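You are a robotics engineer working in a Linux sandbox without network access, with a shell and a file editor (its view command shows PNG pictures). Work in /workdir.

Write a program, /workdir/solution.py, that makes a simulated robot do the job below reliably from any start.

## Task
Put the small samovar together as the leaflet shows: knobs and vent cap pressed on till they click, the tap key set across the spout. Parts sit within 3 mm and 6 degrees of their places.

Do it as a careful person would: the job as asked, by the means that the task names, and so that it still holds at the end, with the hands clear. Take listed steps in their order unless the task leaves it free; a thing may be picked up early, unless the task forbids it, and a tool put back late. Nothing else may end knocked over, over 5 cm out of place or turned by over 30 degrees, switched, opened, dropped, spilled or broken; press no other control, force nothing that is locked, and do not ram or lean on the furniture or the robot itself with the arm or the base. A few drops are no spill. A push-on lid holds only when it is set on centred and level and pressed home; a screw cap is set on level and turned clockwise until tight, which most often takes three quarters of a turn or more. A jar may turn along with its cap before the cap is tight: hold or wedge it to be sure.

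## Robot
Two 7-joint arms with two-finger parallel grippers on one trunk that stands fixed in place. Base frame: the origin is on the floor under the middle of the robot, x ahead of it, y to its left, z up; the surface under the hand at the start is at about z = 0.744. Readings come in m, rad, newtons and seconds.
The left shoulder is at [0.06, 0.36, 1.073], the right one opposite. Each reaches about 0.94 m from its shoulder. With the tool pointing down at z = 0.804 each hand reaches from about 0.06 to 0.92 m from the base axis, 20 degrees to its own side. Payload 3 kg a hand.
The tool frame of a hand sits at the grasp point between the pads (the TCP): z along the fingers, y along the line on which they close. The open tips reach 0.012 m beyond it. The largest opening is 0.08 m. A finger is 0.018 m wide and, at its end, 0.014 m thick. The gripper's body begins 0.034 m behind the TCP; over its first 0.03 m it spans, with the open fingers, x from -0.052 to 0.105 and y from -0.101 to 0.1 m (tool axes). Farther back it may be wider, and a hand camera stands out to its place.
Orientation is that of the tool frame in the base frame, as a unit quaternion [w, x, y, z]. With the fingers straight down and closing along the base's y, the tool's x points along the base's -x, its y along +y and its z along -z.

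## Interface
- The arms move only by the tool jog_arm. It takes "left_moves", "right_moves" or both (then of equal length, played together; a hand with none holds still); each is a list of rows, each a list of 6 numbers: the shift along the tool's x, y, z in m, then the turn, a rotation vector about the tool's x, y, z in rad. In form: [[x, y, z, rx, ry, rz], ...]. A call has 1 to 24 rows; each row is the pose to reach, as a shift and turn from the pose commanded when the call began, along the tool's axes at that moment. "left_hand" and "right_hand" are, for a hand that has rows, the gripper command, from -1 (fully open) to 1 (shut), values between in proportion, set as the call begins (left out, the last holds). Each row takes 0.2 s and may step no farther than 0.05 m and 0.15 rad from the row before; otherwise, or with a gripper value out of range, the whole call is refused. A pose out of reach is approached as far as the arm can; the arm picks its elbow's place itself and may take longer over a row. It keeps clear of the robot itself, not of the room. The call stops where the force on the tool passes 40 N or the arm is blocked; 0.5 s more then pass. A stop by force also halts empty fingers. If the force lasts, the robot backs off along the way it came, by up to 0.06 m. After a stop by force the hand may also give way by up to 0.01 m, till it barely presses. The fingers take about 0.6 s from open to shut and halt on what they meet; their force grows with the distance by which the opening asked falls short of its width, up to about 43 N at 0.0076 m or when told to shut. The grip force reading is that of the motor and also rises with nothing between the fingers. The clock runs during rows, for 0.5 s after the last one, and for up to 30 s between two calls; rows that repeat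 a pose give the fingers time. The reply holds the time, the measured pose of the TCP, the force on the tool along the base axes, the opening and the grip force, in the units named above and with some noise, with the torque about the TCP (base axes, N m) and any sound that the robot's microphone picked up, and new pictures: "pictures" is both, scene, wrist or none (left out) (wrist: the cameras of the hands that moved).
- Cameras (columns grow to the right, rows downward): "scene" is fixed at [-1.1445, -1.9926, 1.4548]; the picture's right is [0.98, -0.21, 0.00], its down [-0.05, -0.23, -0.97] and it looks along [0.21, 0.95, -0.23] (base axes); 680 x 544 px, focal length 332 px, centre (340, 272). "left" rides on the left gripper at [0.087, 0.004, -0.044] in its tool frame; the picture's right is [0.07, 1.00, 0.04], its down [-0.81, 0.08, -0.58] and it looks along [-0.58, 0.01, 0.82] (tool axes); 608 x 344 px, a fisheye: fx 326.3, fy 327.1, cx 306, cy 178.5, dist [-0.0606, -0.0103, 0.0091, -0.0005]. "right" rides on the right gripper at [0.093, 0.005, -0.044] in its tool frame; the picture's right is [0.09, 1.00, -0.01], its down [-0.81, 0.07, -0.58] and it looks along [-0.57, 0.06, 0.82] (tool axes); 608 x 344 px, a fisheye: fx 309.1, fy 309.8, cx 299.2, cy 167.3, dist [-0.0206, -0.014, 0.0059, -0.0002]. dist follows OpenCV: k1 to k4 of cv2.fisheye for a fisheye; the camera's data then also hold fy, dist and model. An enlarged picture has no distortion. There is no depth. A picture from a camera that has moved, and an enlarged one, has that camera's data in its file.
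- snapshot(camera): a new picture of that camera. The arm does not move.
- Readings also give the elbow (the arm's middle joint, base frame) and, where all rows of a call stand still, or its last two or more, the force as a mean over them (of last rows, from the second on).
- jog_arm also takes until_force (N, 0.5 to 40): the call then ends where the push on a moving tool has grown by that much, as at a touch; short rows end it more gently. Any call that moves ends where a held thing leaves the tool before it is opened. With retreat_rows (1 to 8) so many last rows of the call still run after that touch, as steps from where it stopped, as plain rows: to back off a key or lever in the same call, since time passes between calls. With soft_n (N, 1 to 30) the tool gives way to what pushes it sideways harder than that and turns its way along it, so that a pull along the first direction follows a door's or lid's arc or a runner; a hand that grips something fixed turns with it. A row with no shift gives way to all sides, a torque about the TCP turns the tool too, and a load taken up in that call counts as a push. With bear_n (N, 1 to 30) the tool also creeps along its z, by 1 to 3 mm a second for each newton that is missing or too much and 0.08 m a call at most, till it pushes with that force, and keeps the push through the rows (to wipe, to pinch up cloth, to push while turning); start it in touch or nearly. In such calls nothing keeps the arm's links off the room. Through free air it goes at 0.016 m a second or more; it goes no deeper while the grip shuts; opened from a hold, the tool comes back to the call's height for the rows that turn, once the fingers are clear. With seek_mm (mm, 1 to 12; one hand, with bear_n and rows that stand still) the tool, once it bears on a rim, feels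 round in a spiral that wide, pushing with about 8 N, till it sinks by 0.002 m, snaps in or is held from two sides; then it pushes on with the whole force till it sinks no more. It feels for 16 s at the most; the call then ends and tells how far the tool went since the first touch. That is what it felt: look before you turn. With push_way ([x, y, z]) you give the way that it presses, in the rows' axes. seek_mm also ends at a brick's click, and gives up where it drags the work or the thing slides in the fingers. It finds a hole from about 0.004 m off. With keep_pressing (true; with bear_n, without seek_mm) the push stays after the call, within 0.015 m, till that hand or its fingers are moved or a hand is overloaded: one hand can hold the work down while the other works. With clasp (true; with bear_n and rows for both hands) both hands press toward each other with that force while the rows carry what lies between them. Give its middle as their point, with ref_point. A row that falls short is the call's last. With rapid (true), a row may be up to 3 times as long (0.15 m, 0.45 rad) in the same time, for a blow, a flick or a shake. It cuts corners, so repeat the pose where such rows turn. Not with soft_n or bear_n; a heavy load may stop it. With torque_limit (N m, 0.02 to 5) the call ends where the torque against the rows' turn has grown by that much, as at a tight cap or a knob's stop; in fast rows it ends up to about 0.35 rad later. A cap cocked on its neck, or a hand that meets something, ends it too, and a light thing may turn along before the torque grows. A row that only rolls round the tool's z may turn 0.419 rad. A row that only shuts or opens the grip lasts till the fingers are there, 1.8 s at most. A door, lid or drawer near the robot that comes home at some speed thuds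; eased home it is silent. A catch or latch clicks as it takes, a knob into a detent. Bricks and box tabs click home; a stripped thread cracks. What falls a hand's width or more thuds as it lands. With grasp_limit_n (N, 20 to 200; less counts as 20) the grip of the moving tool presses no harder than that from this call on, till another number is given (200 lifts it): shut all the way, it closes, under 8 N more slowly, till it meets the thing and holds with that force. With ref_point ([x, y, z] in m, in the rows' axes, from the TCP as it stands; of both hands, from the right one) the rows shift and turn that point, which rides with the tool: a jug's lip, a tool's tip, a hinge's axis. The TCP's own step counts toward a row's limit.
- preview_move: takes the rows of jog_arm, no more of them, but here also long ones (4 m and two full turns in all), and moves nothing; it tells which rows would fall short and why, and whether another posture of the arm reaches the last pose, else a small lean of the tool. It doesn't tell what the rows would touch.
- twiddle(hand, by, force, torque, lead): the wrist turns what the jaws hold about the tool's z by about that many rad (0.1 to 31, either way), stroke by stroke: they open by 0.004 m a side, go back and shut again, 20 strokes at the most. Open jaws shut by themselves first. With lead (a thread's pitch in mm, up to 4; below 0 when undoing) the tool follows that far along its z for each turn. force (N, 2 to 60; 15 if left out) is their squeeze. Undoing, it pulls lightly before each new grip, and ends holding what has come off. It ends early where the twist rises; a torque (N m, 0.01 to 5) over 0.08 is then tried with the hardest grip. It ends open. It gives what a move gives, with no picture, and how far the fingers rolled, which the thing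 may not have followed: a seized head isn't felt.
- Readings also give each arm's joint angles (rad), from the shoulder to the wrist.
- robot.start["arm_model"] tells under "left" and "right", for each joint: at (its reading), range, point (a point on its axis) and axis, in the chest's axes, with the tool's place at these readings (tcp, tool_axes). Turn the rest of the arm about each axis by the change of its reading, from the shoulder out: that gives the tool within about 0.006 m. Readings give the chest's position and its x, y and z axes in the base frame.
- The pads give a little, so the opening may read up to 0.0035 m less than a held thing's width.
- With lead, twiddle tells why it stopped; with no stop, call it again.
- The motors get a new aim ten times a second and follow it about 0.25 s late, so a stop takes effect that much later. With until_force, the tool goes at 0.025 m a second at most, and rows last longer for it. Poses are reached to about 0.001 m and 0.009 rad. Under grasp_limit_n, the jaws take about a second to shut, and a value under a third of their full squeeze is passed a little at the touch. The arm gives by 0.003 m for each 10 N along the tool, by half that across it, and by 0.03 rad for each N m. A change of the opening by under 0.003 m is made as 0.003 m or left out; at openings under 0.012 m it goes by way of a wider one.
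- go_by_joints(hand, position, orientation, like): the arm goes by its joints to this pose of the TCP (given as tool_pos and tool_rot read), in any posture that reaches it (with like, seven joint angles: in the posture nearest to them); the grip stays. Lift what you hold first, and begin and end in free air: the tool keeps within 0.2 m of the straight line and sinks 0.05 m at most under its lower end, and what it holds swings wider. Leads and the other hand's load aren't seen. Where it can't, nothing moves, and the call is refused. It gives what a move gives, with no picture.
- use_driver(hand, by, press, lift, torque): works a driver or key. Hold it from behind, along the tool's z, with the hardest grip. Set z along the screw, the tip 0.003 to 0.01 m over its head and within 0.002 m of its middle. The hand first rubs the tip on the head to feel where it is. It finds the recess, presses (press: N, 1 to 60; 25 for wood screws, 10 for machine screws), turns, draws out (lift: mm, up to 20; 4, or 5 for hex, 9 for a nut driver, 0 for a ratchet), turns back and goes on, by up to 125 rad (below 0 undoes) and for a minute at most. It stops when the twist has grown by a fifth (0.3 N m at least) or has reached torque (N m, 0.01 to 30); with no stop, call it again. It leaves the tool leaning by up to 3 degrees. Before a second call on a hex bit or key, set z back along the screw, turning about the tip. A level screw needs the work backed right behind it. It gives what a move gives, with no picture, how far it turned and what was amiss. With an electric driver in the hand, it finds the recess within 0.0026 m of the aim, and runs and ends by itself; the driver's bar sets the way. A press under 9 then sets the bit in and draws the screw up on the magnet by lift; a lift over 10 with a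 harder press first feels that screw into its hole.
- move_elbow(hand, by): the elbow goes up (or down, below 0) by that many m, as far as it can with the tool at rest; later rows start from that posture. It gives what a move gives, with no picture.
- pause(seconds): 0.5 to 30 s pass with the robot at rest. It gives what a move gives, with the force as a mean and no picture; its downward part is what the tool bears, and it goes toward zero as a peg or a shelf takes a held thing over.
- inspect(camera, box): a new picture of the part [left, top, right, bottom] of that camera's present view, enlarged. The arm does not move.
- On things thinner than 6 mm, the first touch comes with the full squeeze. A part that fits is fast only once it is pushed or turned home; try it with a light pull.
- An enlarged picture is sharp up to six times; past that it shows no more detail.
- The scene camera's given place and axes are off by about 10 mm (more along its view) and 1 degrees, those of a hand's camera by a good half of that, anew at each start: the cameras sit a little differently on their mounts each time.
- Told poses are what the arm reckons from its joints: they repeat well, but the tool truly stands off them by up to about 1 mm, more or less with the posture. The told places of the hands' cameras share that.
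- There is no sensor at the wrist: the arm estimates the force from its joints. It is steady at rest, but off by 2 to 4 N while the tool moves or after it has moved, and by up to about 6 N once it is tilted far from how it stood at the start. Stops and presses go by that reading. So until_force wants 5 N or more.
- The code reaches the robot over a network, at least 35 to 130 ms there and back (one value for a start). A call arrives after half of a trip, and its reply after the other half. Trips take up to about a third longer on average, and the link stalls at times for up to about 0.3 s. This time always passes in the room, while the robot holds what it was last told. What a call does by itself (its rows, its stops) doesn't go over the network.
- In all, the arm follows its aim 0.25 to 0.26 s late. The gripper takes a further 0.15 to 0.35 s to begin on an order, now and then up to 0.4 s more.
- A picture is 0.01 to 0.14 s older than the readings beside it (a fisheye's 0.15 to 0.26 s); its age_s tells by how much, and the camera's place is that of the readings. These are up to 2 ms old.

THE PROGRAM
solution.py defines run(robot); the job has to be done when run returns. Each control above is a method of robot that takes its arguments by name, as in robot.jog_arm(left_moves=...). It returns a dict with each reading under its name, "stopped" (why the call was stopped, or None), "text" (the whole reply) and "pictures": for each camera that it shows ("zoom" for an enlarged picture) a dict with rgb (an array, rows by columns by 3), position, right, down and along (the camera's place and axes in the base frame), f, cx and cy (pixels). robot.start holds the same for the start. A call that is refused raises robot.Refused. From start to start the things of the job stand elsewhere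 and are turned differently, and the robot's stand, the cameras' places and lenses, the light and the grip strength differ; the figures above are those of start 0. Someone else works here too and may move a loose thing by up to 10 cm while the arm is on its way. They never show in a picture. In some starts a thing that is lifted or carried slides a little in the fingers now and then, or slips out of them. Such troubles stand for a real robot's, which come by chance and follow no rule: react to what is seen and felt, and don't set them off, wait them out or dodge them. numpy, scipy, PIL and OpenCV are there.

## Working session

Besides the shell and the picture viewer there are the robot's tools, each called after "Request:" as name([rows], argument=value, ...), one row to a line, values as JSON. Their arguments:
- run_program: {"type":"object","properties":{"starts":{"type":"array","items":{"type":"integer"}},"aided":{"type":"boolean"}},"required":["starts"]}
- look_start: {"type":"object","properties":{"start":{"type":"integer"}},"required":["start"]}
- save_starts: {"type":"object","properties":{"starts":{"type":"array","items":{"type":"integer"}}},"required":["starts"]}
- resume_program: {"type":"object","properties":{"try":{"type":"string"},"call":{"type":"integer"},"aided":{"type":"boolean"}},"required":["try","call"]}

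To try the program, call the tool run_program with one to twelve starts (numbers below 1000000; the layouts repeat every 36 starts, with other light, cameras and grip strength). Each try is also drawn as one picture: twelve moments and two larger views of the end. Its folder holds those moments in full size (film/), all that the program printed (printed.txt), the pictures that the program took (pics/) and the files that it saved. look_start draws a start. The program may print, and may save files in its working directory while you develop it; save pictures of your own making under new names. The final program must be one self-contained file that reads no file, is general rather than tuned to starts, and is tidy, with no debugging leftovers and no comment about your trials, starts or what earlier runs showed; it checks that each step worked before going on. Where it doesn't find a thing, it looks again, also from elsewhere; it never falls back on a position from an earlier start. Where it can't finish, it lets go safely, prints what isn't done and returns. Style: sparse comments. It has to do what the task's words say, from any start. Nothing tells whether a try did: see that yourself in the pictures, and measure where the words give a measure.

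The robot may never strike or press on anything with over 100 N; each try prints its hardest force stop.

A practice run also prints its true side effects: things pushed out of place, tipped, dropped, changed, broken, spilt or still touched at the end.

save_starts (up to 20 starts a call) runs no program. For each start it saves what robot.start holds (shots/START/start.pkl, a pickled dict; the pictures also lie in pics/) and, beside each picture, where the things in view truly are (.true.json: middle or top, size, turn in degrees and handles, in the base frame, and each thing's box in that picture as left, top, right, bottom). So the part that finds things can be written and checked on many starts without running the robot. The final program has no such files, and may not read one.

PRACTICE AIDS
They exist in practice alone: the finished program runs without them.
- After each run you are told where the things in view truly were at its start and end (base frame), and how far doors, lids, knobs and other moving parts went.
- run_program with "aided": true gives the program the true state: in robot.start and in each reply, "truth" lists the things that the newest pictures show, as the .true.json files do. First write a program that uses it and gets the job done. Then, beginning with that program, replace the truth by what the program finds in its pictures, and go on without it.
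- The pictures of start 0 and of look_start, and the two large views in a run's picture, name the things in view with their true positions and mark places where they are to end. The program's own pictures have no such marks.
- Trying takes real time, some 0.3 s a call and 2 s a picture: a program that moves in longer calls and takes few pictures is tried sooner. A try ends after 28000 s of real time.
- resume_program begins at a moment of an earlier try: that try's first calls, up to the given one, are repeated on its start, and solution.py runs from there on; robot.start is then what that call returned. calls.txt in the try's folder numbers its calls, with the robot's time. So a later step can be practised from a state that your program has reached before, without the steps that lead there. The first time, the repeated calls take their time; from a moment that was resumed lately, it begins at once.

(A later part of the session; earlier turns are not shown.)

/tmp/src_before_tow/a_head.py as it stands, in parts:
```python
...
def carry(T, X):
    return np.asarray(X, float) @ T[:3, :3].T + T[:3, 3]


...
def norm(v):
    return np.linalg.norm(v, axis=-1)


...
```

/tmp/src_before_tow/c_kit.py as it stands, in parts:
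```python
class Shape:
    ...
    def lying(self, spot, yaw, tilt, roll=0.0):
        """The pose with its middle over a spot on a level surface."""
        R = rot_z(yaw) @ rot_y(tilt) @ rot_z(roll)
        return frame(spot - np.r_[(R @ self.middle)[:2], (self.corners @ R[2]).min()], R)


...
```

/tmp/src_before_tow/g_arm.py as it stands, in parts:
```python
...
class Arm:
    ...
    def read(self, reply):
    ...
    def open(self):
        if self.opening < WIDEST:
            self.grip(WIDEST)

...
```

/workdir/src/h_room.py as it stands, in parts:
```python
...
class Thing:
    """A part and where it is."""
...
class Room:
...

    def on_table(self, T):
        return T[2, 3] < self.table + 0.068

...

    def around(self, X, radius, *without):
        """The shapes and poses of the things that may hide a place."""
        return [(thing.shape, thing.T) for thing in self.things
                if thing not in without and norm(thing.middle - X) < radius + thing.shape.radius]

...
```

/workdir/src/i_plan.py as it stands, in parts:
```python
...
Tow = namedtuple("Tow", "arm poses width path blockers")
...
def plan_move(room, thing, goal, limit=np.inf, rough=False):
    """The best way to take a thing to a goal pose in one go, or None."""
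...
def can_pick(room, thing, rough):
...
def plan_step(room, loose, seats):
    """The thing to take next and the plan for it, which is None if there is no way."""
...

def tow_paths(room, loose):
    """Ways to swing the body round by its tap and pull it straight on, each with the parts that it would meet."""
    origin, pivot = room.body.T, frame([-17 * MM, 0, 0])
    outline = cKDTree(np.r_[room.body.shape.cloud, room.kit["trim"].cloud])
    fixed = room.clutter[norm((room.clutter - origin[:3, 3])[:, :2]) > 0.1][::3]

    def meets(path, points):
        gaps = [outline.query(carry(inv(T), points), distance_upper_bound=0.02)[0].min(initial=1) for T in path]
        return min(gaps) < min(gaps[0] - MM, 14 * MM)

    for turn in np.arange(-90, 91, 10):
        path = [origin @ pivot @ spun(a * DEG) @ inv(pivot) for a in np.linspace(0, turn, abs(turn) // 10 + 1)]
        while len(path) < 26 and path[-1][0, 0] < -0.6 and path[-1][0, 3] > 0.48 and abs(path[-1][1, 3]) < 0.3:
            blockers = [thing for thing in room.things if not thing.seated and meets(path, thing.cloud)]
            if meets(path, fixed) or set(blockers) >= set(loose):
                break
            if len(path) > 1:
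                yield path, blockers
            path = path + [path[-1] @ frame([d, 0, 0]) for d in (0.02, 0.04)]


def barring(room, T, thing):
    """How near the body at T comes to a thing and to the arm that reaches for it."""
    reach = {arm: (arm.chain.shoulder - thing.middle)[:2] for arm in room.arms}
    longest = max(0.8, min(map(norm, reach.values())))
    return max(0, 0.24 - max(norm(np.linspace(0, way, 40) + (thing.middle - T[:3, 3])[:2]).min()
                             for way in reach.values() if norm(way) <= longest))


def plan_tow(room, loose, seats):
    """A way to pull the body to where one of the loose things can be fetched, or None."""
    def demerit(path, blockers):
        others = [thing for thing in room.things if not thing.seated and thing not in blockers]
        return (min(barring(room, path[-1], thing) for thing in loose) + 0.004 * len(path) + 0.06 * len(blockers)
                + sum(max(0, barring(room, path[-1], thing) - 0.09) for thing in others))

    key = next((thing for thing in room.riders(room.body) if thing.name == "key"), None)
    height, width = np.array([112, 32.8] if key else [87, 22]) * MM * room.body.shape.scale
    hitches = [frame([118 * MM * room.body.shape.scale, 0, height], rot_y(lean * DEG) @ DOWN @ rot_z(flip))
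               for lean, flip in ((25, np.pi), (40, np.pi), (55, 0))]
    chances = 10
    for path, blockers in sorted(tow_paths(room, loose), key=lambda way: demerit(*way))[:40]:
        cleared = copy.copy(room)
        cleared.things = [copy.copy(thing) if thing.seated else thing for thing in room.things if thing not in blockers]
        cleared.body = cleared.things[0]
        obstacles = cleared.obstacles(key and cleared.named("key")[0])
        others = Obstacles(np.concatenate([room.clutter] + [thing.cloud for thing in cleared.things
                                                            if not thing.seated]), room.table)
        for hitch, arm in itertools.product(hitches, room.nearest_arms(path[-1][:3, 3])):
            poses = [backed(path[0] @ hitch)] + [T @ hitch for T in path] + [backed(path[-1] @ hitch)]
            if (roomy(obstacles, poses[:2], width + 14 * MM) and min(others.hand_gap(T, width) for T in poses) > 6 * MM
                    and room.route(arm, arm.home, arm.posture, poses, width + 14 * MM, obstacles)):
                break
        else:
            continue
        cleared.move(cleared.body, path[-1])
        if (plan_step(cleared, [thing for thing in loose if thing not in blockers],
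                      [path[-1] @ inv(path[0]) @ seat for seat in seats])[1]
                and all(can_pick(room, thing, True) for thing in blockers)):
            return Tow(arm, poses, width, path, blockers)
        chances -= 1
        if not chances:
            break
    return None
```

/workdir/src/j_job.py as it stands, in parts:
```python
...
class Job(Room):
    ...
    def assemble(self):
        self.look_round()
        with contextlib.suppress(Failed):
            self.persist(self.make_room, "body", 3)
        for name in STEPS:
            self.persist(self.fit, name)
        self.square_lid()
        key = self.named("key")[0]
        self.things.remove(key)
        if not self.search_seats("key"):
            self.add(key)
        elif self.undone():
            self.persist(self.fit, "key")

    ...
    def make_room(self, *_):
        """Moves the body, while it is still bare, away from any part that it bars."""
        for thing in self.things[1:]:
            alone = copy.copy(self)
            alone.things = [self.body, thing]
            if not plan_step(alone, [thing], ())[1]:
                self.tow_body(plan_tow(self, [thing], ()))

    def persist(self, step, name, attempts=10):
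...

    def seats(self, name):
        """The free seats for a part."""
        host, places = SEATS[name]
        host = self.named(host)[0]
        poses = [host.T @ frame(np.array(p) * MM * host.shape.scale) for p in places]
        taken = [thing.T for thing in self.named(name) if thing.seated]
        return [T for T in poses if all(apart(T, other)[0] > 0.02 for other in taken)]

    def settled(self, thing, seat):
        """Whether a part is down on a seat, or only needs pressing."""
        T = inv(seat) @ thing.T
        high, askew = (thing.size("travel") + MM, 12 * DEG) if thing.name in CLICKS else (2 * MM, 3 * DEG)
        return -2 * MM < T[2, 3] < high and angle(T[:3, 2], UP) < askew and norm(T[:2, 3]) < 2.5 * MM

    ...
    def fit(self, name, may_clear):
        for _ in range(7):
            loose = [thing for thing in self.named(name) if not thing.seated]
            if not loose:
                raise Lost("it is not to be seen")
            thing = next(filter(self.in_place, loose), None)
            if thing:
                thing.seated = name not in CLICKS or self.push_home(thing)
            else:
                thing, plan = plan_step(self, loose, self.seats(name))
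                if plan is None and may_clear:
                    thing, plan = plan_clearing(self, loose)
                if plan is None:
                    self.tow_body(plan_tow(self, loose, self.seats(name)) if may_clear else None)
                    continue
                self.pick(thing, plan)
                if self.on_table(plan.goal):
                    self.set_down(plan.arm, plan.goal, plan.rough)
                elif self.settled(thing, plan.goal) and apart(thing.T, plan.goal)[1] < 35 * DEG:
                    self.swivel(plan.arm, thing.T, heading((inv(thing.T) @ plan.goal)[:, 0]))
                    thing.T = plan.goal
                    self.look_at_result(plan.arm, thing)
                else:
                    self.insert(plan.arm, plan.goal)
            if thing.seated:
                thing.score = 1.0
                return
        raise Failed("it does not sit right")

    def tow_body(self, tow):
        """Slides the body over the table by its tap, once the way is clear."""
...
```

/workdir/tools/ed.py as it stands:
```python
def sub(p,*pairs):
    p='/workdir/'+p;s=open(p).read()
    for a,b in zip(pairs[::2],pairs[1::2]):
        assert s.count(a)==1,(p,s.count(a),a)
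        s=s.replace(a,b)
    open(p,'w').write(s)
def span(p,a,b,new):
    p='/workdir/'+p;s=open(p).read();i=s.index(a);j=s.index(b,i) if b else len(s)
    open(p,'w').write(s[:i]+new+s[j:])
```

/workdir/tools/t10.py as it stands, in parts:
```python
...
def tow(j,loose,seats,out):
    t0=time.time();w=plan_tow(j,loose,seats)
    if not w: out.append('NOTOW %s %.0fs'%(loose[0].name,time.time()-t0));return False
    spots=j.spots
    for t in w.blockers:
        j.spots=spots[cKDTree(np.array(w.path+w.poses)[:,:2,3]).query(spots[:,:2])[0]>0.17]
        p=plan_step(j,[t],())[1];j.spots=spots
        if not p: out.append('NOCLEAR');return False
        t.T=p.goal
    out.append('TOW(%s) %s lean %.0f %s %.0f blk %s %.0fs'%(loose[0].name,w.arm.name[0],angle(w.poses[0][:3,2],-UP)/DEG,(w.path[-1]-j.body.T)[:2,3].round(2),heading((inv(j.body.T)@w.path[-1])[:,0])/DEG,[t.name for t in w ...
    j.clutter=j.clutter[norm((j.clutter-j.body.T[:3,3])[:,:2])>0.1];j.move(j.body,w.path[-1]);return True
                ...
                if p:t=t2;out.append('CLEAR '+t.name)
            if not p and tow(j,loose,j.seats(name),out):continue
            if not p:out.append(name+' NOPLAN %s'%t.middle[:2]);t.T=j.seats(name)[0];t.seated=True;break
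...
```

```bash
cd /workdir/tools; python - <<'E'
from ed import *
s=open('/workdir/src/j_job.py').read()
a=s.index('    def seats(self, name):');b=s.index('    def settled(')
blk=s[a:b];open('/workdir/src/j_job.py','w').write(s[:a]+s[b:])
sub('src/h_room.py','    def around(self, X, radius, *without):',blk+'    def around(self, X, radius, *without):')
sub('src/h_room.py','''    def on_table(self, T):''','''    def with_only(self, things):
        """A copy of the room to plan in, with these things in it. The body comes first."""
        room = copy.copy(self)
        room.things = [copy.copy(thing) if thing.seated else thing for thing in things]
        room.body = room.things[0]
        return room

    def on_table(self, T):''')
sub('src/i_plan.py','''def tow_paths(room, loose):''','''def knobs_can_go_on(room):
    """Whether knobs that lay handy could be taken to both their seats, with the body where it is."""
    room = room.with_only([room.body])
    room.clutter = room.clutter[room.clutter[:, 2] > room.table + 0.07]
    room.things.append(Thing("lid", room.kit["lid"], room.seats("lid")[0]))
    shape, y = room.kit["knob"], room.body.T[1, 3]
    knobs = [Thing("knob", shape, shape.lying(np.array([0.5, y / 2 + side, room.table]), np.pi, np.pi / 2))
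             for side in (0.32, -0.32)]
    return all(any(plan_move(room, knob, seat, 11) for knob in knobs) for seat in room.seats("knob"))


def tow_paths(room, loose):''',
'''        cleared = copy.copy(room)
        cleared.things = [copy.copy(thing) if thing.seated else thing for thing in room.things if thing not in blockers]
        cleared.body = cleared.things[0]
''','''        cleared = room.with_only([thing for thing in room.things if thing not in blockers])
''',
'''if meets(path, fixed) or set(blockers) >= set(loose):''','''if meets(path, fixed) or (loose and set(blockers) >= set(loose)):''',
'''        return (min(barring(room, path[-1], thing) for thing in loose) + 0.004 * len(path) + 0.06 * len(blockers)
                + sum(max(0, barring(room, path[-1], thing) - 0.09) for thing in others))''',
'''        return (min((barring(room, path[-1], thing) for thing in loose), default=0.3 * path[-1][0, 0])
                + sum(max(0, barring(room, path[-1], thing) - 0.09) for thing in others)
                + 0.004 * len(path) + 0.06 * len(blockers))''',
'''        if (plan_step(cleared, [thing for thing in loose if thing not in blockers],
                      [path[-1] @ inv(path[0]) @ seat for seat in seats])[1]
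                and all(can_pick(room, thing, True) for thing in blockers)):''',
'''        if (knobs_can_go_on(cleared) and all(can_pick(room, thing, True) for thing in blockers)
                and (not loose or plan_step(cleared, [thing for thing in loose if thing not in blockers],
                                            [path[-1] @ inv(path[0]) @ seat for seat in seats])[1])):''')
sub('src/j_job.py','''            alone = copy.copy(self)
            alone.things = [self.body, thing]
            if not plan_step(alone, [thing], ())[1]:
                self.tow_body(plan_tow(self, [thing], ()))
''','''            if not plan_step(self.with_only([self.body, thing]), [thing], ())[1]:
                self.tow_body(plan_tow(self, [thing], ()))
        if not knobs_can_go_on(self):
            self.tow_body(plan_tow(self, (), ()))
''','''"""Moves the body, while it is still bare, away from any part that it bars."""''','''"""Moves the body, while it is still bare, if it bars a part or a seat."""''')
sub('tools/t10.py',"""    for name in STEPS:""","""    if not knobs_can_go_on(j):tow(j,[],(),out)
    for name in STEPS:""","'NOTOW %s %.0fs'%(loose[0].name,","'NOTOW %s %.0fs'%(loose and loose[0].name,","blk %s %.0fs'%(loose[0].name,","blk %s %.0fs'%(loose and loose[0].name,")
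E
export OMP_NUM_THREADS=1; (timeout 550 python t10.py 022_start15 022_start19 019_start3 022_start22 0 1 2 4 5 > /tmp/a.txt 2>&1 &  timeout 550 python -X faulthandler -c "
import faulthandler,sys;faulthandler.dump_traceback_later(200);sys.argv=['x','017_start6','7','8','9','10','11'];exec(open('t10.py').read())" > /tmp/b.txt 2>&1; wait); cat /tmp/a.txt /tmp/b.txt
```

```text
022_start15 49s TOW(knob) r lean 25 [-0.02 -0.04] 50 blk [] 5s; TOW(cap) r lean 25 [-0.  0.] -20 blk [] 13s; ke r1; ba r1; li l1; kn r5; kn l8; ca-ROUGH l8; ca l2; da l0; cr l0
022_start19 45s TOW(cap) l lean 25 [-0.2   0.14] -30 blk [] 12s; ke r2; ba r1; li l1; kn l5; kn l6; ca-ROUGH r7; ca r2; da r0; cr l0
019_start3 43s TOW(damper) l lean 25 [-0.1   0.15] -90 blk [] 8s; ke r2; ba r1; li l1; kn l5; kn-det r2; kn l7; ca l1; da-ROUGH r8; da l0; cr l0
022_start22 49s TOW(crown) r lean 25 [-0.21  0.13] -40 blk [] 6s; ke r2; ba l1; li l1; kn-det r1; kn r10; kn-det l6; kn l8; ca l2; da r0; cr r1
0 26s ke r1; ba r1; li r1; kn r5; kn-det r8; kn r6; ca r2; da r0; cr r0
1 21s ke r1; ba l1; li l1; kn r4; kn l4; ca l2; da l0; cr r0
2 22s ke r4; ba l1; li l1; kn r4; kn r8; ca l2; da r0; cr r0
4 27s ke-ROUGH r1; ke r1; ba r1; li l1; kn r4; kn l6; ca r2; da r0; cr l0
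5 28s ke r1; ba r1; li l1; kn r6; kn-ROUGH r3; kn-det r1; kn r4; ca l2; da l0; cr l0
017_start6 101s TOW(cap) r lean 25 [-0.13  0.16] -40 blk ['crown', 'knob'] 10s; ke r3; ba r1; li l3; kn l4; kn-det r4; kn-det r2; kn r7; ca r2; da r0; cr l0
7 26s ke r1; ba r1; li l2; kn l6; kn-ROUGH l2; kn l5; ca l1; da l0; cr r1
8 32s ke r3; ba r1; li l1; kn l5; kn-det r1; kn l7; ca l1; da l0; cr r0
9 22s ke l1; ba r1; li l2; kn l6; kn r8; ca l2; da r0; cr r0
Timeout (0:03:20)!
Thread 0x00007f0d270a0780 (most recent call first):
  File "/workdir/src/h_room.py", line 73 in hand_gap
  File "/workdir/src/i_plan.py", line 67 in <genexpr>
  File "/workdir/src/i_plan.py", line 67 in pose_costs
  File "/workdir/src/i_plan.py", line 96 in plan_move
  File "/workdir/src/i_plan.py", line 193 in plan_step
  File "<string>", line 24 in <module>
  File "<string>", line 2 in <module>
10 30s ke r7; ba l1; li l1; kn l5; kn-det l0; kn l5; ca l2; da r0; cr r0
11 24s ke r5; ba r1; li l2; kn l5; kn-det l0; kn l5; ca r2; da r0; cr r0
```

```bash
cd /workdir/tools; python - <<'E'
from ed import *
sub('src/i_plan.py','''        return (min((barring(room, path[-1], thing) for thing in loose), default=0.3 * path[-1][0, 0])
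                + sum(max(0, barring(room, path[-1], thing) - 0.09) for thing in others)
                + 0.004 * len(path) + 0.06 * len(blockers))''','''        T, tap = path[-1], carry(path[-1], [0.13, 0, 0])
        return (min((barring(room, T, thing) for thing in loose), default=0.3 * T[0, 0])
                + sum(max(0, barring(room, T, thing) - 0.09, 0.09 - norm(tap - thing.spot)) for thing in others)
                + 0.004 * len(path) + 0.06 * len(blockers))''')
E
export OMP_NUM_THREADS=1; (timeout 550 python t10.py 022_start15 022_start19 019_start3  > /tmp/a.txt 2>&1 &  timeout 550 python t10.py 017_start6 022_start22 > /tmp/b.txt 2>&1; wait); cat /tmp/a.txt /tmp/b.txt; cd ..; python tools/build.py x_debug.py
```

```text
022_start15 31s TOW(knob) r lean 25 [-0.07 -0.1 ] 50 blk ['cap'] 7s; ke r1; ba r1; li l1; kn r5; kn l8; ca r1; da l1; cr l0
022_start19 35s TOW(cap) l lean 25 [-0.2   0.14] -30 blk [] 7s; ke r2; ba r1; li l1; kn l5; kn l6; ca-ROUGH r7; ca r2; da r0; cr l0
019_start3 38s TOW(damper) l lean 25 [-0.1   0.15] -90 blk [] 7s; ke r2; ba r1; li l1; kn l5; kn-det r2; kn l7; ca l1; da-ROUGH r8; da l0; cr l0
017_start6 67s TOW(cap) r lean 25 [-0.12  0.11] -30 blk [] 4s; ke r3; ba r1; li l1; kn-det r1; kn r6; CLEAR crown; kn-det l1; NOTOW knob 7s; knob NOPLAN [ 0.5293 -0.0604]; ca r2; da r0; cr r0
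022_start22 45s TOW(crown) r lean 25 [-0.21  0.13] -40 blk [] 6s; ke r2; ba l1; li l1; kn-det r1; kn r10; kn-det l6; kn l8; ca l2; da r0; cr r1
2182 lines
```

```bash
cd /workdir/tools; python - <<'E'
from ed import *
span('src/i_plan.py','        if (knobs_can_go_on(cleared) and all(','        chances -= 1','''        left = [thing for thing in loose if thing not in blockers]
        if knobs_can_go_on(cleared) and (not loose or plan_step(cleared, left, name and cleared.seats(name))[1]):
            blockers += [thing for thing in free if thing not in blockers and not unbarred(cleared, thing)]
            if set(blockers) <= set(free):
                return Tow(arm, poses, width, path, blockers)
''')
sub('src/i_plan.py','def plan_tow(room, loose, seats):','def plan_tow(room, loose=(), name=""):',
'''    """A way to pull the body to where one of the loose things can be fetched, or None."""''',
'''    """A way to pull the body to where one of the loose things can be fetched (and, if named, fitted), or None."""''',
'''    chances = 10
''','''    free = [thing for thing in room.things if not thing.seated and thing not in loose and unbarred(room, thing)]
    ways = [(path, blockers) for path, blockers in tow_paths(room) if set(blockers) <= set(free)]
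    chances = 10
''','sorted(tow_paths(room, loose), key=lambda way: demerit(*way))[:40]','sorted(ways, key=lambda way: demerit(*way))[:40]',
'def tow_paths(room, loose):','def tow_paths(room):',
'''            blockers = [thing for thing in room.things if not thing.seated and meets(path, thing.cloud)]
            if meets(path, fixed) or (loose and set(blockers) >= set(loose)):
                break
            if len(path) > 1:
                yield path, blockers
''','''            if meets(path, fixed):
                break
            if len(path) > 1:
                yield path, [thing for thing in room.things if not thing.seated and meets(path, thing.cloud)]
''',
'''        left = [thing for thing in loose if thing not in blockers]
        if knobs_can_go_on(cleared) and (not loose or plan_step(cleared, left, name and cleared.seats(name))[1]):
            blockers += [thing for thing in free if thing not in blockers and not unbarred(cleared, thing)]
            if set(blockers) <= set(free):
                return Tow(arm, poses, width, path, blockers)
''','''        if knobs_can_go_on(cleared) and (not loose or plan_step(cleared, loose, name and cleared.seats(name))[1]):
            blockers += [thing for thing in free if thing not in blockers and not unbarred(cleared, thing)]
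            return Tow(arm, poses, width, path, blockers)
''',
'def knobs_can_go_on(room):','''def unbarred(room, thing):
    """Whether a part could be fetched if no other lay about."""
    return plan_step(room.with_only([other for other in room.things if other.seated] + [thing]), [thing], ())[1]


def knobs_can_go_on(room):''')
sub('src/j_job.py','''            if not plan_step(self.with_only([self.body, thing]), [thing], ())[1]:
                self.tow_body(plan_tow(self, [thing], ()))''','''            if not unbarred(self, thing):
                self.tow_body(plan_tow(self, [thing]))''','plan_tow(self, (), ())','plan_tow(self)','plan_tow(self, loose, self.seats(name))','plan_tow(self, loose, name)')
sub('tools/t10.py','tow(j,loose,j.seats(name),out)','tow(j,loose,name,out)')
E
export OMP_NUM_THREADS=1; (timeout 550 python t10.py 022_start15 022_start19 019_start3  > /tmp/a.txt 2>&1 &  timeout 550 python t10.py 017_start6 022_start22 > /tmp/b.txt 2>&1; wait); cat /tmp/a.txt /tmp/b.txt; cd ..; python tools/build.py x_debug.py
```

```text
022_start15 40s TOW(knob) r lean 25 [-0.07 -0.1 ] 50 blk ['cap'] 18s; ke r1; ba r1; li l1; kn r5; kn l8; ca r1; da l1; cr l0
022_start19 49s TOW(cap) l lean 25 [-0.2   0.14] -30 blk [] 20s; ke r2; ba r1; li l1; kn l5; kn l6; ca-ROUGH r7; ca r2; da r0; cr l0
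019_start3 48s TOW(damper) l lean 25 [-0.1   0.15] -90 blk [] 18s; ke r2; ba r1; li l1; kn l5; kn-det r2; kn l7; ca l1; da-ROUGH r8; da l0; cr l0
017_start6 73s TOW(cap) r lean 25 [-0.12  0.11] -30 blk ['knob'] 18s; ke r3; ba r1; li l1; kn r6; kn-det r1; kn r6; ca r2; da r0; cr l1
022_start22 56s TOW(crown) r lean 25 [-0.21  0.13] -40 blk [] 17s; ke r2; ba l1; li l1; kn-det r1; kn r10; kn-det l6; kn l8; ca l2; da r0; cr r1
2187 lines
```

Request:
run_program(starts=[15,19,3,6,22,18,52,55], aided=true)

```text
start 15: the program ran to its end; ended at 872 s after 396 calls; force stops 0; side effects: none; picture: runs/026_start15/film.png
truly, at the start (base frame, m): trefoil tap key middle [0.789, -0.334, 0.767], turned 149.0 degrees; charcoal basket middle [0.755, -0.223, 0.771], turned -108.0 degrees; samovar lid ring middle [0.715, 0.327, 0.753], turned 11.0 degrees; chimney damper middle [0.537, -0.016, 0.751], turned 153.0 degrees; pierced crown middle [0.48, 0.219, 0.771], turned 102.0 degrees; black lid knob middle [0.811, 0.085, 0.748], turned -99.0 degrees; black lid knob middle [0.399, -0.006, 0.748], turned 110.0 degrees; copper vent cap middle [0.595, -0.14, 0.746], turned -127.0 degrees; samovar body middle [0.687, 0.012, 0.852], turned -91.0 degrees
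truly, at the end (base frame, m): trefoil tap key middle [0.589, -0.169, 0.846], turned 131.0 degrees; charcoal basket middle [0.681, -0.087, 0.945], turned -172.0 degrees; samovar lid ring middle [0.682, -0.087, 0.932], turned -48.0 degrees; chimney damper middle [0.681, -0.087, 0.983], turned 164.0 degrees; pierced crown middle [0.682, -0.088, 0.963], turned 69.0 degrees; black lid knob middle [0.715, -0.123, 0.942], turned -89.0 degrees; black lid knob middle [0.649, -0.051, 0.942], turned 101.0 degrees; copper vent cap middle [0.646, -0.12, 0.939], turned -116.0 degrees
lid: it is no longer where it was
The samovar is put together.

start 19: the program ran to its end; ended at 820 s after 373 calls; force stops 0; side effects: none; picture: runs/026_start19/film.png
truly, at the start (base frame, m): trefoil tap key middle [0.67, -0.36, 0.767], turned -104.0 degrees; charcoal basket middle [0.872, -0.272, 0.771], turned -143.0 degrees; samovar lid ring middle [0.687, 0.262, 0.753], turned -145.0 degrees; chimney damper middle [0.43, -0.113, 0.751], turned -60.0 degrees; pierced crown middle [0.428, 0.207, 0.771], turned 27.0 degrees; black lid knob middle [0.51, -0.186, 0.747], turned 76.0 degrees; black lid knob middle [0.548, 0.322, 0.747], turned 10.0 degrees; copper vent cap middle [0.89, -0.053, 0.746], turned 152.0 degrees; samovar body middle [0.66, -0.074, 0.854], turned -92.0 degrees
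truly, at the end (base frame, m): trefoil tap key middle [0.377, 0.103, 0.848], turned 68.0 degrees; charcoal basket middle [0.494, 0.054, 0.949], turned -95.0 degrees; samovar lid ring middle [0.494, 0.054, 0.936], turned -112.0 degrees; chimney damper middle [0.494, 0.054, 0.988], turned -83.0 degrees; pierced crown middle [0.493, 0.054, 0.968], turned 50.0 degrees; black lid knob middle [0.513, 0.1, 0.946], turned 37.0 degrees; black lid knob middle [0.475, 0.008, 0.946], turned -82.0 degrees; copper vent cap middle [0.447, 0.073, 0.943], turned -95.0 degrees
cap: no way was found to fetch it
The samovar is put together.

start 3: the program ran to its end; ended at 781 s after 370 calls; force stops 0; side effects: none; picture: runs/026_start3/film.png
truly, at the start (base frame, m): trefoil tap key middle [0.653, -0.3, 0.773], turned 12.0 degrees; charcoal basket middle [0.462, -0.051, 0.777], turned -36.0 degrees; samovar lid ring middle [0.694, 0.275, 0.759], turned 162.0 degrees; chimney damper middle [0.883, -0.102, 0.757], turned 6.0 degrees; pierced crown middle [0.609, 0.199, 0.777], turned 89.0 degrees; black lid knob middle [0.703, -0.322, 0.753], turned 104.0 degrees; black lid knob middle [0.596, 0.319, 0.753], turned 40.0 degrees; copper vent cap middle [0.495, 0.3, 0.752], turned 137.0 degrees; samovar body middle [0.656, -0.127, 0.859], turned -49.0 degrees
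truly, at the end (base frame, m): trefoil tap key middle [0.506, 0.131, 0.853], turned -130.0 degrees; charcoal basket middle [0.601, 0.051, 0.954], turned -13.0 degrees; samovar lid ring middle [0.602, 0.051, 0.941], turned -130.0 degrees; chimney damper middle [0.601, 0.05, 0.992], turned -4.0 degrees; pierced crown middle [0.602, 0.051, 0.972], turned 154.0 degrees; black lid knob middle [0.57, 0.013, 0.951], turned -100.0 degrees; copper vent cap middle [0.564, 0.083, 0.947], turned 113.0 degrees
basket: it is no longer where it was
knob: the arm found no way to it
The samovar is put together.

start 6: the program ran to its end; ended at 797 s after 380 calls; force stops 0; side effects: none; picture: runs/026_start6/film.png
truly, at the start (base frame, m): trefoil tap key middle [0.852, -0.205, 0.757], turned 148.0 degrees; charcoal basket middle [0.63, -0.357, 0.761], turned 179.0 degrees; samovar lid ring middle [0.714, 0.077, 0.745], turned -9.0 degrees; chimney damper middle [0.448, -0.145, 0.743], turned 48.0 degrees; pierced crown middle [0.578, 0.007, 0.761], turned -33.0 degrees; black lid knob middle [0.528, -0.062, 0.739], turned -133.0 degrees; black lid knob middle [0.532, 0.087, 0.739], turned -60.0 degrees; samovar body middle [0.682, -0.212, 0.838], turned -99.0 degrees
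truly, at the end (base frame, m): trefoil tap key middle [0.532, -0.06, 0.832], turned 49.0 degrees; charcoal basket middle [0.622, -0.133, 0.927], turned -146.0 degrees; samovar lid ring middle [0.622, -0.132, 0.914], turned -130.0 degrees; chimney damper middle [0.622, -0.133, 0.963], turned 37.0 degrees; pierced crown middle [0.623, -0.131, 0.943], turned 3.0 degrees; black lid knob middle [0.652, -0.096, 0.924], turned -141.0 degrees; black lid knob middle [0.593, -0.167, 0.924], turned -103.0 degrees; copper vent cap middle [0.587, -0.102, 0.92], turned 9.0 degrees
knob: it is no longer where it was
The samovar is put together.

start 22: the program ran to its end; ended at 856 s after 376 calls; force stops 0; side effects: none; picture: runs/026_start22/film.png
truly, at the start (base frame, m): trefoil tap key middle [0.494, -0.31, 0.769], turned -148.0 degrees; charcoal basket middle [0.75, 0.075, 0.772], turned 49.0 degrees; samovar lid ring middle [0.701, 0.219, 0.756], turned -3.0 degrees; chimney damper middle [0.555, -0.393, 0.754], turned -176.0 degrees; pierced crown middle [0.905, -0.193, 0.772], turned 81.0 degrees; black lid knob middle [0.815, -0.536, 0.751], turned -36.0 degrees; black lid knob middle [0.596, 0.047, 0.751], turned -144.0 degrees; copper vent cap middle [0.449, 0.188, 0.75], turned -86.0 degrees; samovar body middle [0.683, -0.18, 0.846], turned -80.0 degrees
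truly, at the end (base frame, m): trefoil tap key middle [0.398, -0.201, 0.841], turned 122.0 degrees; charcoal basket middle [0.494, -0.142, 0.932], turned 20.0 degrees; samovar lid ring middle [0.492, -0.142, 0.92], turned -58.0 degrees; chimney damper middle [0.494, -0.141, 0.966], turned -142.0 degrees; pierced crown middle [0.492, -0.141, 0.948], turned 113.0 degrees; black lid knob middle [0.469, -0.104, 0.929], turned 64.0 degrees; black lid knob middle [0.516, -0.179, 0.929], turned -28.0 degrees; copper vent cap middle [0.455, -0.165, 0.925], turned -114.0 degrees
The samovar is put together.

start 18: the program ran to its end; ended at 543 s after 284 calls; force stops 0; side effects: none; picture: runs/026_start18/film.png
truly, at the start (base frame, m): trefoil tap key middle [0.822, -0.521, 0.763], turned -149.0 degrees; charcoal basket middle [0.705, -0.317, 0.766], turned 105.0 degrees; samovar lid ring middle [0.702, 0.183, 0.75], turned 103.0 degrees; chimney damper middle [0.617, 0.065, 0.748], turned 19.0 degrees; pierced crown middle [0.524, -0.016, 0.766], turned -74.0 degrees; black lid knob middle [0.453, -0.344, 0.745], turned 5.0 degrees; black lid knob middle [0.674, 0.036, 0.745], turned 164.0 degrees; copper vent cap middle [0.783, -0.307, 0.743], turned 26.0 degrees; samovar body middle [0.739, -0.129, 0.841], turned -92.0 degrees
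truly, at the end (base frame, m): trefoil tap key middle [0.66, -0.126, 0.836], turned -92.0 degrees; charcoal basket middle [0.774, -0.13, 0.927], turned 121.0 degrees; samovar lid ring middle [0.773, -0.13, 0.915], turned -93.0 degrees; chimney damper middle [0.774, -0.131, 0.962], turned 1.0 degrees; pierced crown middle [0.773, -0.129, 0.943], turned -92.0 degrees; black lid knob middle [0.775, -0.085, 0.924], turned 117.0 degrees; black lid knob middle [0.771, -0.175, 0.924], turned -138.0 degrees; copper vent cap middle [0.728, -0.128, 0.921], turned -22.0 degrees
The samovar is put together.

start 52: the program ran to its end; ended at 904 s after 445 calls; force stops 0; side effects: none; picture: runs/026_start52/film.png
truly, at the start (base frame, m): trefoil tap key middle [0.878, -0.2, 0.773], turned 31.0 degrees; charcoal basket middle [0.629, -0.062, 0.776], turned 41.0 degrees; samovar lid ring middle [0.761, 0.184, 0.761], turned -173.0 degrees; chimney damper middle [0.581, 0.016, 0.759], turned -63.0 degrees; pierced crown middle [0.696, -0.362, 0.776], turned 102.0 degrees; black lid knob middle [0.77, -0.37, 0.755], turned 14.0 degrees; black lid knob middle [0.719, -0.464, 0.755], turned 121.0 degrees; copper vent cap middle [0.558, -0.082, 0.754], turned 154.0 degrees; samovar body middle [0.699, -0.16, 0.848], turned -109.0 degrees
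truly, at the end (base frame, m): trefoil tap key middle [0.628, -0.135, 0.843], turned 71.0 degrees; charcoal basket middle [0.73, -0.172, 0.931], turned 82.0 degrees; samovar lid ring middle [0.731, -0.172, 0.92], turned -110.0 degrees; chimney damper middle [0.73, -0.172, 0.965], turned -83.0 degrees; pierced crown middle [0.731, -0.173, 0.947], turned 62.0 degrees; black lid knob middle [0.745, -0.131, 0.929], turned 177.0 degrees; black lid knob middle [0.716, -0.213, 0.929], turned -79.0 degrees; copper vent cap middle [0.69, -0.157, 0.925], turned 149.0 degrees
key: it did not stay where it was set down
key: it is not in the fingers
knob: it is not in the fingers
The samovar is put together.

start 55: the program ran to its end; ended at 896 s after 389 calls; force stops 1, the hardest at 40 N; side effects: none; picture: runs/026_start55/film.png
truly, at the start (base frame, m): trefoil tap key middle [0.67, -0.36, 0.767], turned -104.0 degrees; charcoal basket middle [0.872, -0.272, 0.771], turned -143.0 degrees; samovar lid ring middle [0.687, 0.262, 0.753], turned -145.0 degrees; chimney damper middle [0.43, -0.113, 0.751], turned -60.0 degrees; pierced crown middle [0.428, 0.207, 0.771], turned 27.0 degrees; black lid knob middle [0.51, -0.186, 0.747], turned 76.0 degrees; black lid knob middle [0.548, 0.322, 0.747], turned 10.0 degrees; copper vent cap middle [0.89, -0.053, 0.746], turned 152.0 degrees; samovar body middle [0.66, -0.074, 0.854], turned -92.0 degrees; small samovar leaflet middle [0.94, 0.272, 0.873], turned -90.0 degrees
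truly, at the end (base frame, m): trefoil tap key middle [0.388, 0.129, 0.848], turned 58.0 degrees; charcoal basket middle [0.495, 0.064, 0.949], turned -100.0 degrees; samovar lid ring middle [0.495, 0.063, 0.936], turned -122.0 degrees; pierced crown middle [0.495, 0.062, 0.968], turned 70.0 degrees; black lid knob middle [0.522, 0.105, 0.946], turned 100.0 degrees; copper vent cap middle [0.453, 0.089, 0.943], turned -89.0 degrees
cap: no way was found to fetch it
The samovar is put together.
```

```bash
cd /workdir/runs; f(){ grep -v "go_ \|None None\|take_stock\|search_seats" $1/log.txt | cut -c1-190; }; f 026_start55 | sed -n '8,34p'; echo ...; f 026_start55 | grep -n "plan cap" | head -1;  f 026_start55 | awk '/plan cap/{p=1} p' | head -70
```

```text
[92 197s] identify cap 0.87 [ 0.89   -0.0524  0.7457] tilt 0
[97 240s]     jog l grasp=45 [0.5722, -0.0706, 0.8299] F [0.6, -0.4, 1.2] w 0.0238 42.8 
[98 249s]     jog l until=22 [0.47, 0.0801, 0.8301] F [5.3, -2.0, -0.3] w 0.0106 42.8 
[99 253s]     jog l until=22 [0.3928, 0.1267, 0.8304] F [5.6, -4.5, -1.1] w 0.0106 43.5 
[102 268s]     jog l until=15 [0.3734, 0.1393, 1.098] F [-0.1, -1.8, -1.6] w 0.0376 0.1 
[106 278s]   fit001 follow_body body sup 0.82 d=[ 27.5 -17.3  -0. ] r=[ 0.  0. 20.]
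[106 278s] follow_body True lid [np.float64(-22.3)]
[106 278s] tow_body 
[106 278s]   plan key [ 0.6694 -0.3603  0.7669] -> [0.4184 0.1104 0.8186] False right cost 1.6 lean 30/30 0.3s
[111 294s]   fit002 pick key sup 0.80 d=[ 0.8 -0.1  0. ] r=[ 0.   0.  -0.1]
[111 294s] identify key 0.80 [ 0.6701 -0.3603  0.7669] tilt 0
[114 299s]     jog r grasp=45 [0.6719, -0.361, 0.7755] F [1.0, -2.0, -0.1] w 0.0338 42.9 
[120 314s]   fit003 look_at_seat body sup 0.63 d=[0.1 0.2 0.1] r=[0. 0. 0.]
[121 314s]   fit004 look_at_load key sup 0.79 d=[-0.1 -0.1  0.4] r=[-0.5  0.2  0. ]
[124 319s]     jog r until=7 [0.4169, 0.1117, 0.8565] F [-1.8, -0.6, -3.8] w 0.0338 42.3 stopped in row 12 (right hand): TOUCH
[128 322s]   fit005 look_at_result key sup 0.82 d=[-0.3  0.4 -0.6] r=[-0.2 -0.2 -0.2]
[128 322s] fit key 
[128 322s]   plan basket [ 0.8719 -0.272   0.7707] -> [0.5248 0.0437 0.9167] False right cost 0.7 lean 10/10 0.6s
[134 341s]   fit006 pick basket sup 0.82 d=[-0.2 -0.   0. ] r=[ 0. -0. -0.]
[134 341s] identify basket 0.82 [ 0.8717 -0.272   0.7707] tilt 0
[137 346s]     jog r grasp=45 [0.8713, -0.2722, 0.806] F [-0.2, 0.9, -2.7] w 0.0352 42.3 
[142 356s]   fit007 look_at_seat body sup 0.86 d=[ 0.  -0.4  0. ] r=[ 0.  0. -0.]
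[143 356s]   fit008 look_at_load basket sup 0.86 d=[-0.2 -0.5  0.3] r=[-0.1  0.2  0. ]
[146 362s]     jog r until=7 [0.5245, 0.0435, 0.9849] F [0.9, 0.1, -1.4] w 0.0352 43.5 stopped in row 18 (right hand): TOUCH
[150 366s]   fit009 look_at_result basket sup 0.88 d=[-0.5  0.1  0.3] r=[-0.1  0.2  0. ]
[150 366s] fit basket 
[150 366s]   plan lid [0.6866 0.262  0.7531] -> [0.5248 0.0433 0.921 ] False left cost 0.7 lean 0/0 0.9s
...
75:[282 646s]   plan cap [ 0.89   -0.0524  0.7457] -> [ 0.552  -0.112   0.7377] True right cost 6.7 lean 50/50 5.7s
[282 646s]   plan cap [ 0.89   -0.0524  0.7457] -> [ 0.552  -0.112   0.7377] True right cost 6.7 lean 50/50 5.7s
[288 679s]     jog l grasp=45 [0.4188, 0.1099, 0.857] F [-0.5, -1.7, 0.3] w 0.0337 42.9 
[289 681s]     jog l until=22 [0.3871, 0.1301, 0.8573] F [8.5, -7.7, 1.2] w 0.0337 42.5 
[295 692s]   fit022 follow_body body sup 0.78 d=[ 4.3 -2.1  0. ] r=[ 0.  -0.  20.3]
[295 692s] follow_body True lid [np.float64(-0.2)]
[295 692s] tow_body 
[295 692s]   plan cap [ 0.89   -0.0524  0.7457] -> [ 0.552  -0.116   0.7377] True right cost 6.7 lean 50/50 6.0s
[304 724s]   fit023 pick cap sup 0.93 d=[-0.9 -0.1  0. ] r=[ 0.  0. -0.]
[304 724s] identify cap 0.93 [ 0.8892 -0.0525  0.7457] tilt 0
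[307 729s]     jog r grasp=45 [0.8871, -0.0534, 0.7546] F [-0.8, -0.5, -1.9] w 0.017 42.6 
[313 744s]     jog r until=7 [0.5541, -0.115, 0.7545] F [1.0, -2.6, 2.1] w 0.017 42.6 
[317 748s] identify cap 0.90 [ 0.5517 -0.1159  0.7457] tilt 0
[317 748s]   plan cap [ 0.5517 -0.1159  0.7457] -> [0.453  0.0887 0.935 ] False right cost 1.7 lean 10/10 2.1s
[319 765s]     jog r until=15 [0.5904, -0.1059, 1.0872] F [0.2, -1.2, -0.9] w 0.028 0.0 rightSHORT: row 13 (row 13: the arm is stretched; short by 0.011 m and 0.0 rad)
[325 784s]   fit024 pick cap sup 0.86 d=[-0.5  0.3  0. ] r=[-0.  0. -0.]
[325 784s] identify cap 0.86 [ 0.5512 -0.1156  0.7457] tilt 0
[328 788s]     jog r grasp=45 [0.5505, -0.1163, 0.7542] F [0.0, -0.4, -0.4] w 0.017 43.1 
[333 801s]   fit025 look_at_seat lid sup 0.81 d=[-0.8  0.4  0.1] r=[-0.  -0.   0.2]
[334 801s]   fit026 look_at_load cap sup 0.84 d=[-1.4  0.6  1. ] r=[ 1.5 -0.3  0.2]
[336 805s]     jog r until=7 [0.4525, 0.0891, 0.9519] F [0.0, 0.7, -2.4] w 0.017 42.7 stopped in row 9 (right hand): TOUCH
[336 805s]   press short 1.3
[338 808s]     jog r  [0.4523, 0.0895, 0.9507] F [-2.8, -3.1, 10.0] w 0.017 42.7 heard: snap
[339 808s]   pressed True d=[-0.2  0.3  0.1] r=[ 0.2 -0.1  0. ] [ 0.  -0.7 -1.6]
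[341 811s] fit cap 
[341 811s]   plan damper [ 0.4302 -0.1131  0.751 ] -> [0.4949 0.0627 0.9756] False right cost 0.1 lean 0/0 0.8s
[346 821s]   fit027 pick damper sup 0.86 d=[0.1 0.3 0. ] r=[-0. -0. -0.]
[346 821s] identify damper 0.86 [ 0.4302 -0.1127  0.751 ] tilt 0
[349 826s]     jog r grasp=45 [0.4301, -0.1132, 0.7638] F [-1.1, -1.2, -1.5] w 0.0127 43.0 
[354 836s]   fit028 look_at_seat basket sup 0.84 d=[-0.3  1.2 -0. ] r=[-0. -0.  0.]
[355 836s]   fit029 look_at_load damper sup 0.83 d=[-0.3 -0.5  0.5] r=[ 0.1  0.  -0. ]
[357 839s]     jog r until=7 [0.4952, 0.0638, 1.0012] F [-0.5, -0.7, -1.4] w 0.0127 43.3 stopped in row 9 (right hand): TOUCH
[361 843s]   fit030 look_at_result damper sup 0.91 d=[ 0.2 -0.2  0.1] r=[ 0.1 -0.1 -0. ]
[361 843s] fit damper 
[361 843s]   plan crown [0.4279 0.2074 0.7707] -> [0.4945 0.0625 0.935 ] False left cost 0.4 lean 0/0 1.0s
[368 864s]   fit031 pick crown sup 0.87 d=[-0.2  0.   0. ] r=[-0.  -0.  -0.1]
[368 864s] identify crown 0.87 [0.4277 0.2074 0.7707] tilt 0
[371 869s]     jog l grasp=45 [0.4278, 0.2082, 0.7993] F [-0.3, -1.4, -0.7] w 0.0599 43.0 
[375 876s]   fit032 look_at_seat lid sup 0.84 d=[0.  0.3 0.1] r=[-0.   0.  -0.1]
[376 876s]   fit033 look_at_load crown sup 0.83 d=[-0.4  0.7  0.5] r=[ 0.1 -0.  -0. ]
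[379 883s]     jog l until=7 [0.4948, 0.062, 0.9962] F [-0.3, -0.5, 0.7] w 0.0598 43.3 stopped in row 20 (left hand): TOUCH
[383 886s]   fit034 look_at_result crown sup 0.90 d=[ 0.3 -0.9 -0.1] r=[-0.1 -0.   0. ]
[383 886s] fit crown 
[387 891s]   fit035 follow_body body sup 0.79 d=[-0.3  0.1  0. ] r=[ 0. -0. 20.]
[387 891s] follow_body True lid [np.float64(0.1)]
[388 891s] fit key 
[389 896s] maxrss 396 cpu 123
```

View /workdir/runs/026_start55/film.png

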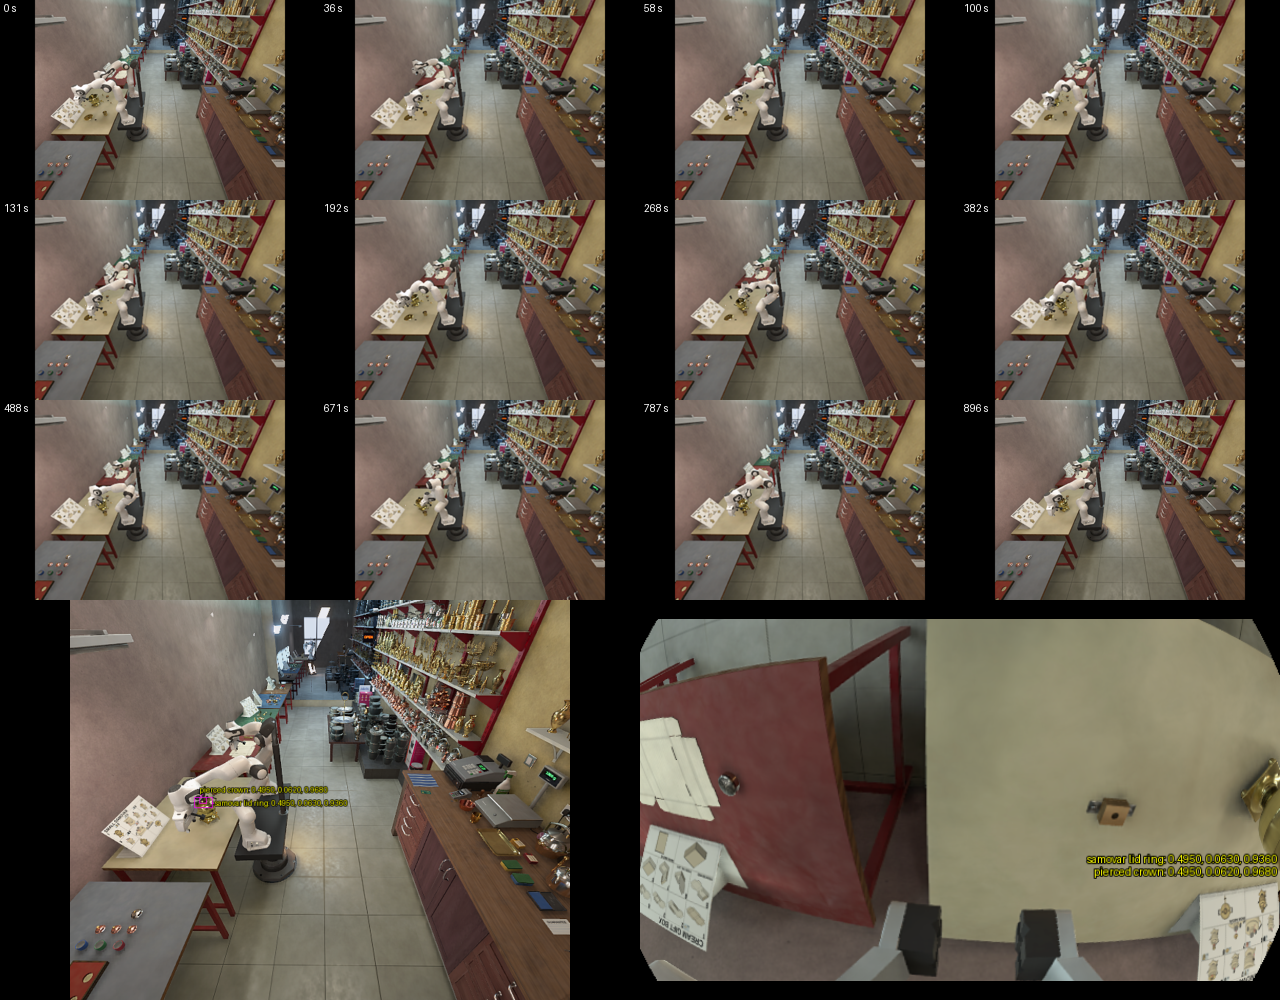

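```bash
cd /workdir/runs; for s in 15 19 3 6 22; do echo == $s; grep -B9 "tow_body" 026_start$s/log.txt | grep "grasp\|until=22\|follow_body body\|tow" | cut -c1-150; done; grep -n -B3 -A3 "passed\|40 N" 026_start55/log.txt | cut -c1-250; grep -n "40" 026_start55/calls.txt | grep -i "stop\|force" | cut -c1-200 | head
```

```text
== 15
[114 279s]     jog l grasp=45 [0.6009, 0.0133, 0.8293] F [-0.9, -2.9, 1.4] w 0.0231 26.2 
[115 287s]     jog l until=22 [0.6041, -0.1459, 0.8282] F [2.6, 2.6, 1.2] w 0.0225 26.3 
[116 290s]     jog l until=22 [0.5734, -0.1839, 0.829] F [5.4, -0.7, 1.3] w 0.0174 26.0 
[122 302s]   fit003 follow_body body sup 0.78 d=[29.4  4.2 -0. ] r=[-0. -0. 12.]
[122 302s] tow_body 
== 19
[97 241s]     jog l grasp=45 [0.5729, -0.0709, 0.8304] F [-0.5, -0.9, 0.0] w 0.0236 44.0 
[98 249s]     jog l until=22 [0.4944, 0.0637, 0.8299] F [4.1, -3.9, -1.3] w 0.0236 44.2 
[99 255s]     jog l until=22 [0.3931, 0.1279, 0.8298] F [2.8, -2.1, -0.9] w 0.0106 43.7 
[107 285s]   fit001 follow_body body sup 0.77 d=[ 28.4 -16.1  -0. ] r=[ 0.   0.  20.2]
[107 285s] tow_body 
[213 503s]     jog l grasp=45 [0.5111, -0.1838, 0.7528] F [-1.0, -0.6, -1.4] w 0.0182 44.0 
[230 532s] tow_body FAILED no way was found to fetch it
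[266 617s]     jog l grasp=45 [0.4197, 0.1123, 0.8564] F [-1.4, -0.5, -0.5] w 0.0338 44.1 
[267 620s]     jog l until=22 [0.3745, 0.104, 0.8574] F [8.6, -5.4, 1.6] w 0.0338 44.4 
[273 630s]   fit021 follow_body body sup 0.79 d=[ 5.4 -2.9  0. ] r=[ 0.  0. 19.]
[273 630s] tow_body 
== 3
[89 207s]     jog r grasp=45 [0.5892, -0.1826, 0.8359] F [-2.2, -1.8, 1.4] w 0.0234 44.1 
[90 216s]     jog r until=22 [0.5864, -0.0008, 0.835] F [-5.4, -2.6, -2.4] w 0.0225 44.1 
[91 224s]     jog r until=22 [0.5027, 0.1349, 0.8345] F [2.3, -7.1, -0.8] w 0.0228 43.8 
[97 235s]   fit001 follow_body body sup 0.80 d=[18.5  8.1 -0. ] r=[ 0.   0.  29.2]
[97 235s] tow_body 
== 6
[92 215s]     jog r grasp=45 [0.5266, -0.0627, 0.7456] F [0.2, 1.8, 1.7] w 0.0171 24.4 
[107 241s]     jog r grasp=45 [0.6029, -0.1989, 0.8165] F [-0.5, 0.1, 0.9] w 0.022 23.6 
[108 249s]     jog r until=22 [0.554, -0.0733, 0.8168] F [4.2, -0.2, -0.3] w 0.0103 24.7 
[109 252s]     jog r until=22 [0.5067, -0.0379, 0.8166] F [1.7, -4.4, 2.5] w 0.0099 24.2 
[115 264s]   fit003 follow_body body sup 0.78 d=[ 26.3 -22.5   0. ] r=[ 0.  -0.  19.5]
[115 264s] tow_body 
== 22
[134 331s]     jog l grasp=45 [0.6069, -0.1943, 0.8252] F [-0.1, -2.0, 0.8] w 0.0211 37.4 
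[135 340s]     jog l until=22 [0.5199, -0.0474, 0.8248] F [2.1, -1.3, 0.3] w 0.0208 37.1 
[136 346s]     jog l until=22 [0.4163, 0.0121, 0.8251] F [3.6, -2.5, 0.0] w 0.0094 36.7 
[142 355s]   fit001 follow_body body sup 0.77 d=[ 30.  -14.1  -0. ] r=[ 0.   0.  20.3]
[142 355s] tow_body 
[150 401s]     jog r grasp=45 [0.4442, -0.0023, 0.8251] F [1.8, -0.4, -1.6] w 0.0211 37.3 
[151 409s]     jog r until=22 [0.4362, -0.1685, 0.8243] F [2.9, 3.6, -2.1] w 0.0208 36.2 
[152 412s]     jog r until=22 [0.3976, -0.2007, 0.8245] F [3.1, 3.0, -1.0] w 0.0208 36.5 
[158 422s]   fit002 follow_body body sup 0.81 d=[ 10.9 -13.2   0. ] r=[-0.   0.  11.1]
[158 422s] tow_body 
62-[208 504s] identify knob 0.87 [ 0.5098 -0.1857  0.7472] tilt 90
63-[211 508s]     jog r grasp=45 [0.5106, -0.1831, 0.7524] F [1.1, -0.4, -2.7] w 0.0182 42.9 
64-[217 524s]   fit018 look_at_load knob sup 0.91 d=[-0.2  0.4  0.8] r=[-0. -0. -0.]
65:[219 527s]     jog r until=7 [0.5436, -0.1583, 0.7523] F [0.3, 0.5, -1.4] w 0.0182 42.7 stopped in row 8 (right hand): the force on the tool passed its limit at 40 N (the readings are from after the stop)
66-[223 531s] identify knob 0.87 [ 0.5415 -0.1558  0.7472] tilt 90
67-[223 531s]   plan knob [ 0.5415 -0.1558  0.7472] -> [0.5513 0.0853 0.935 ] False left cost 6.3 lean 25/65 1.6s
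68-[231 558s]   fit019 pick knob sup 0.88 d=[0.1 0.3 0. ] r=[ 0.  -0.  -0.1]
```

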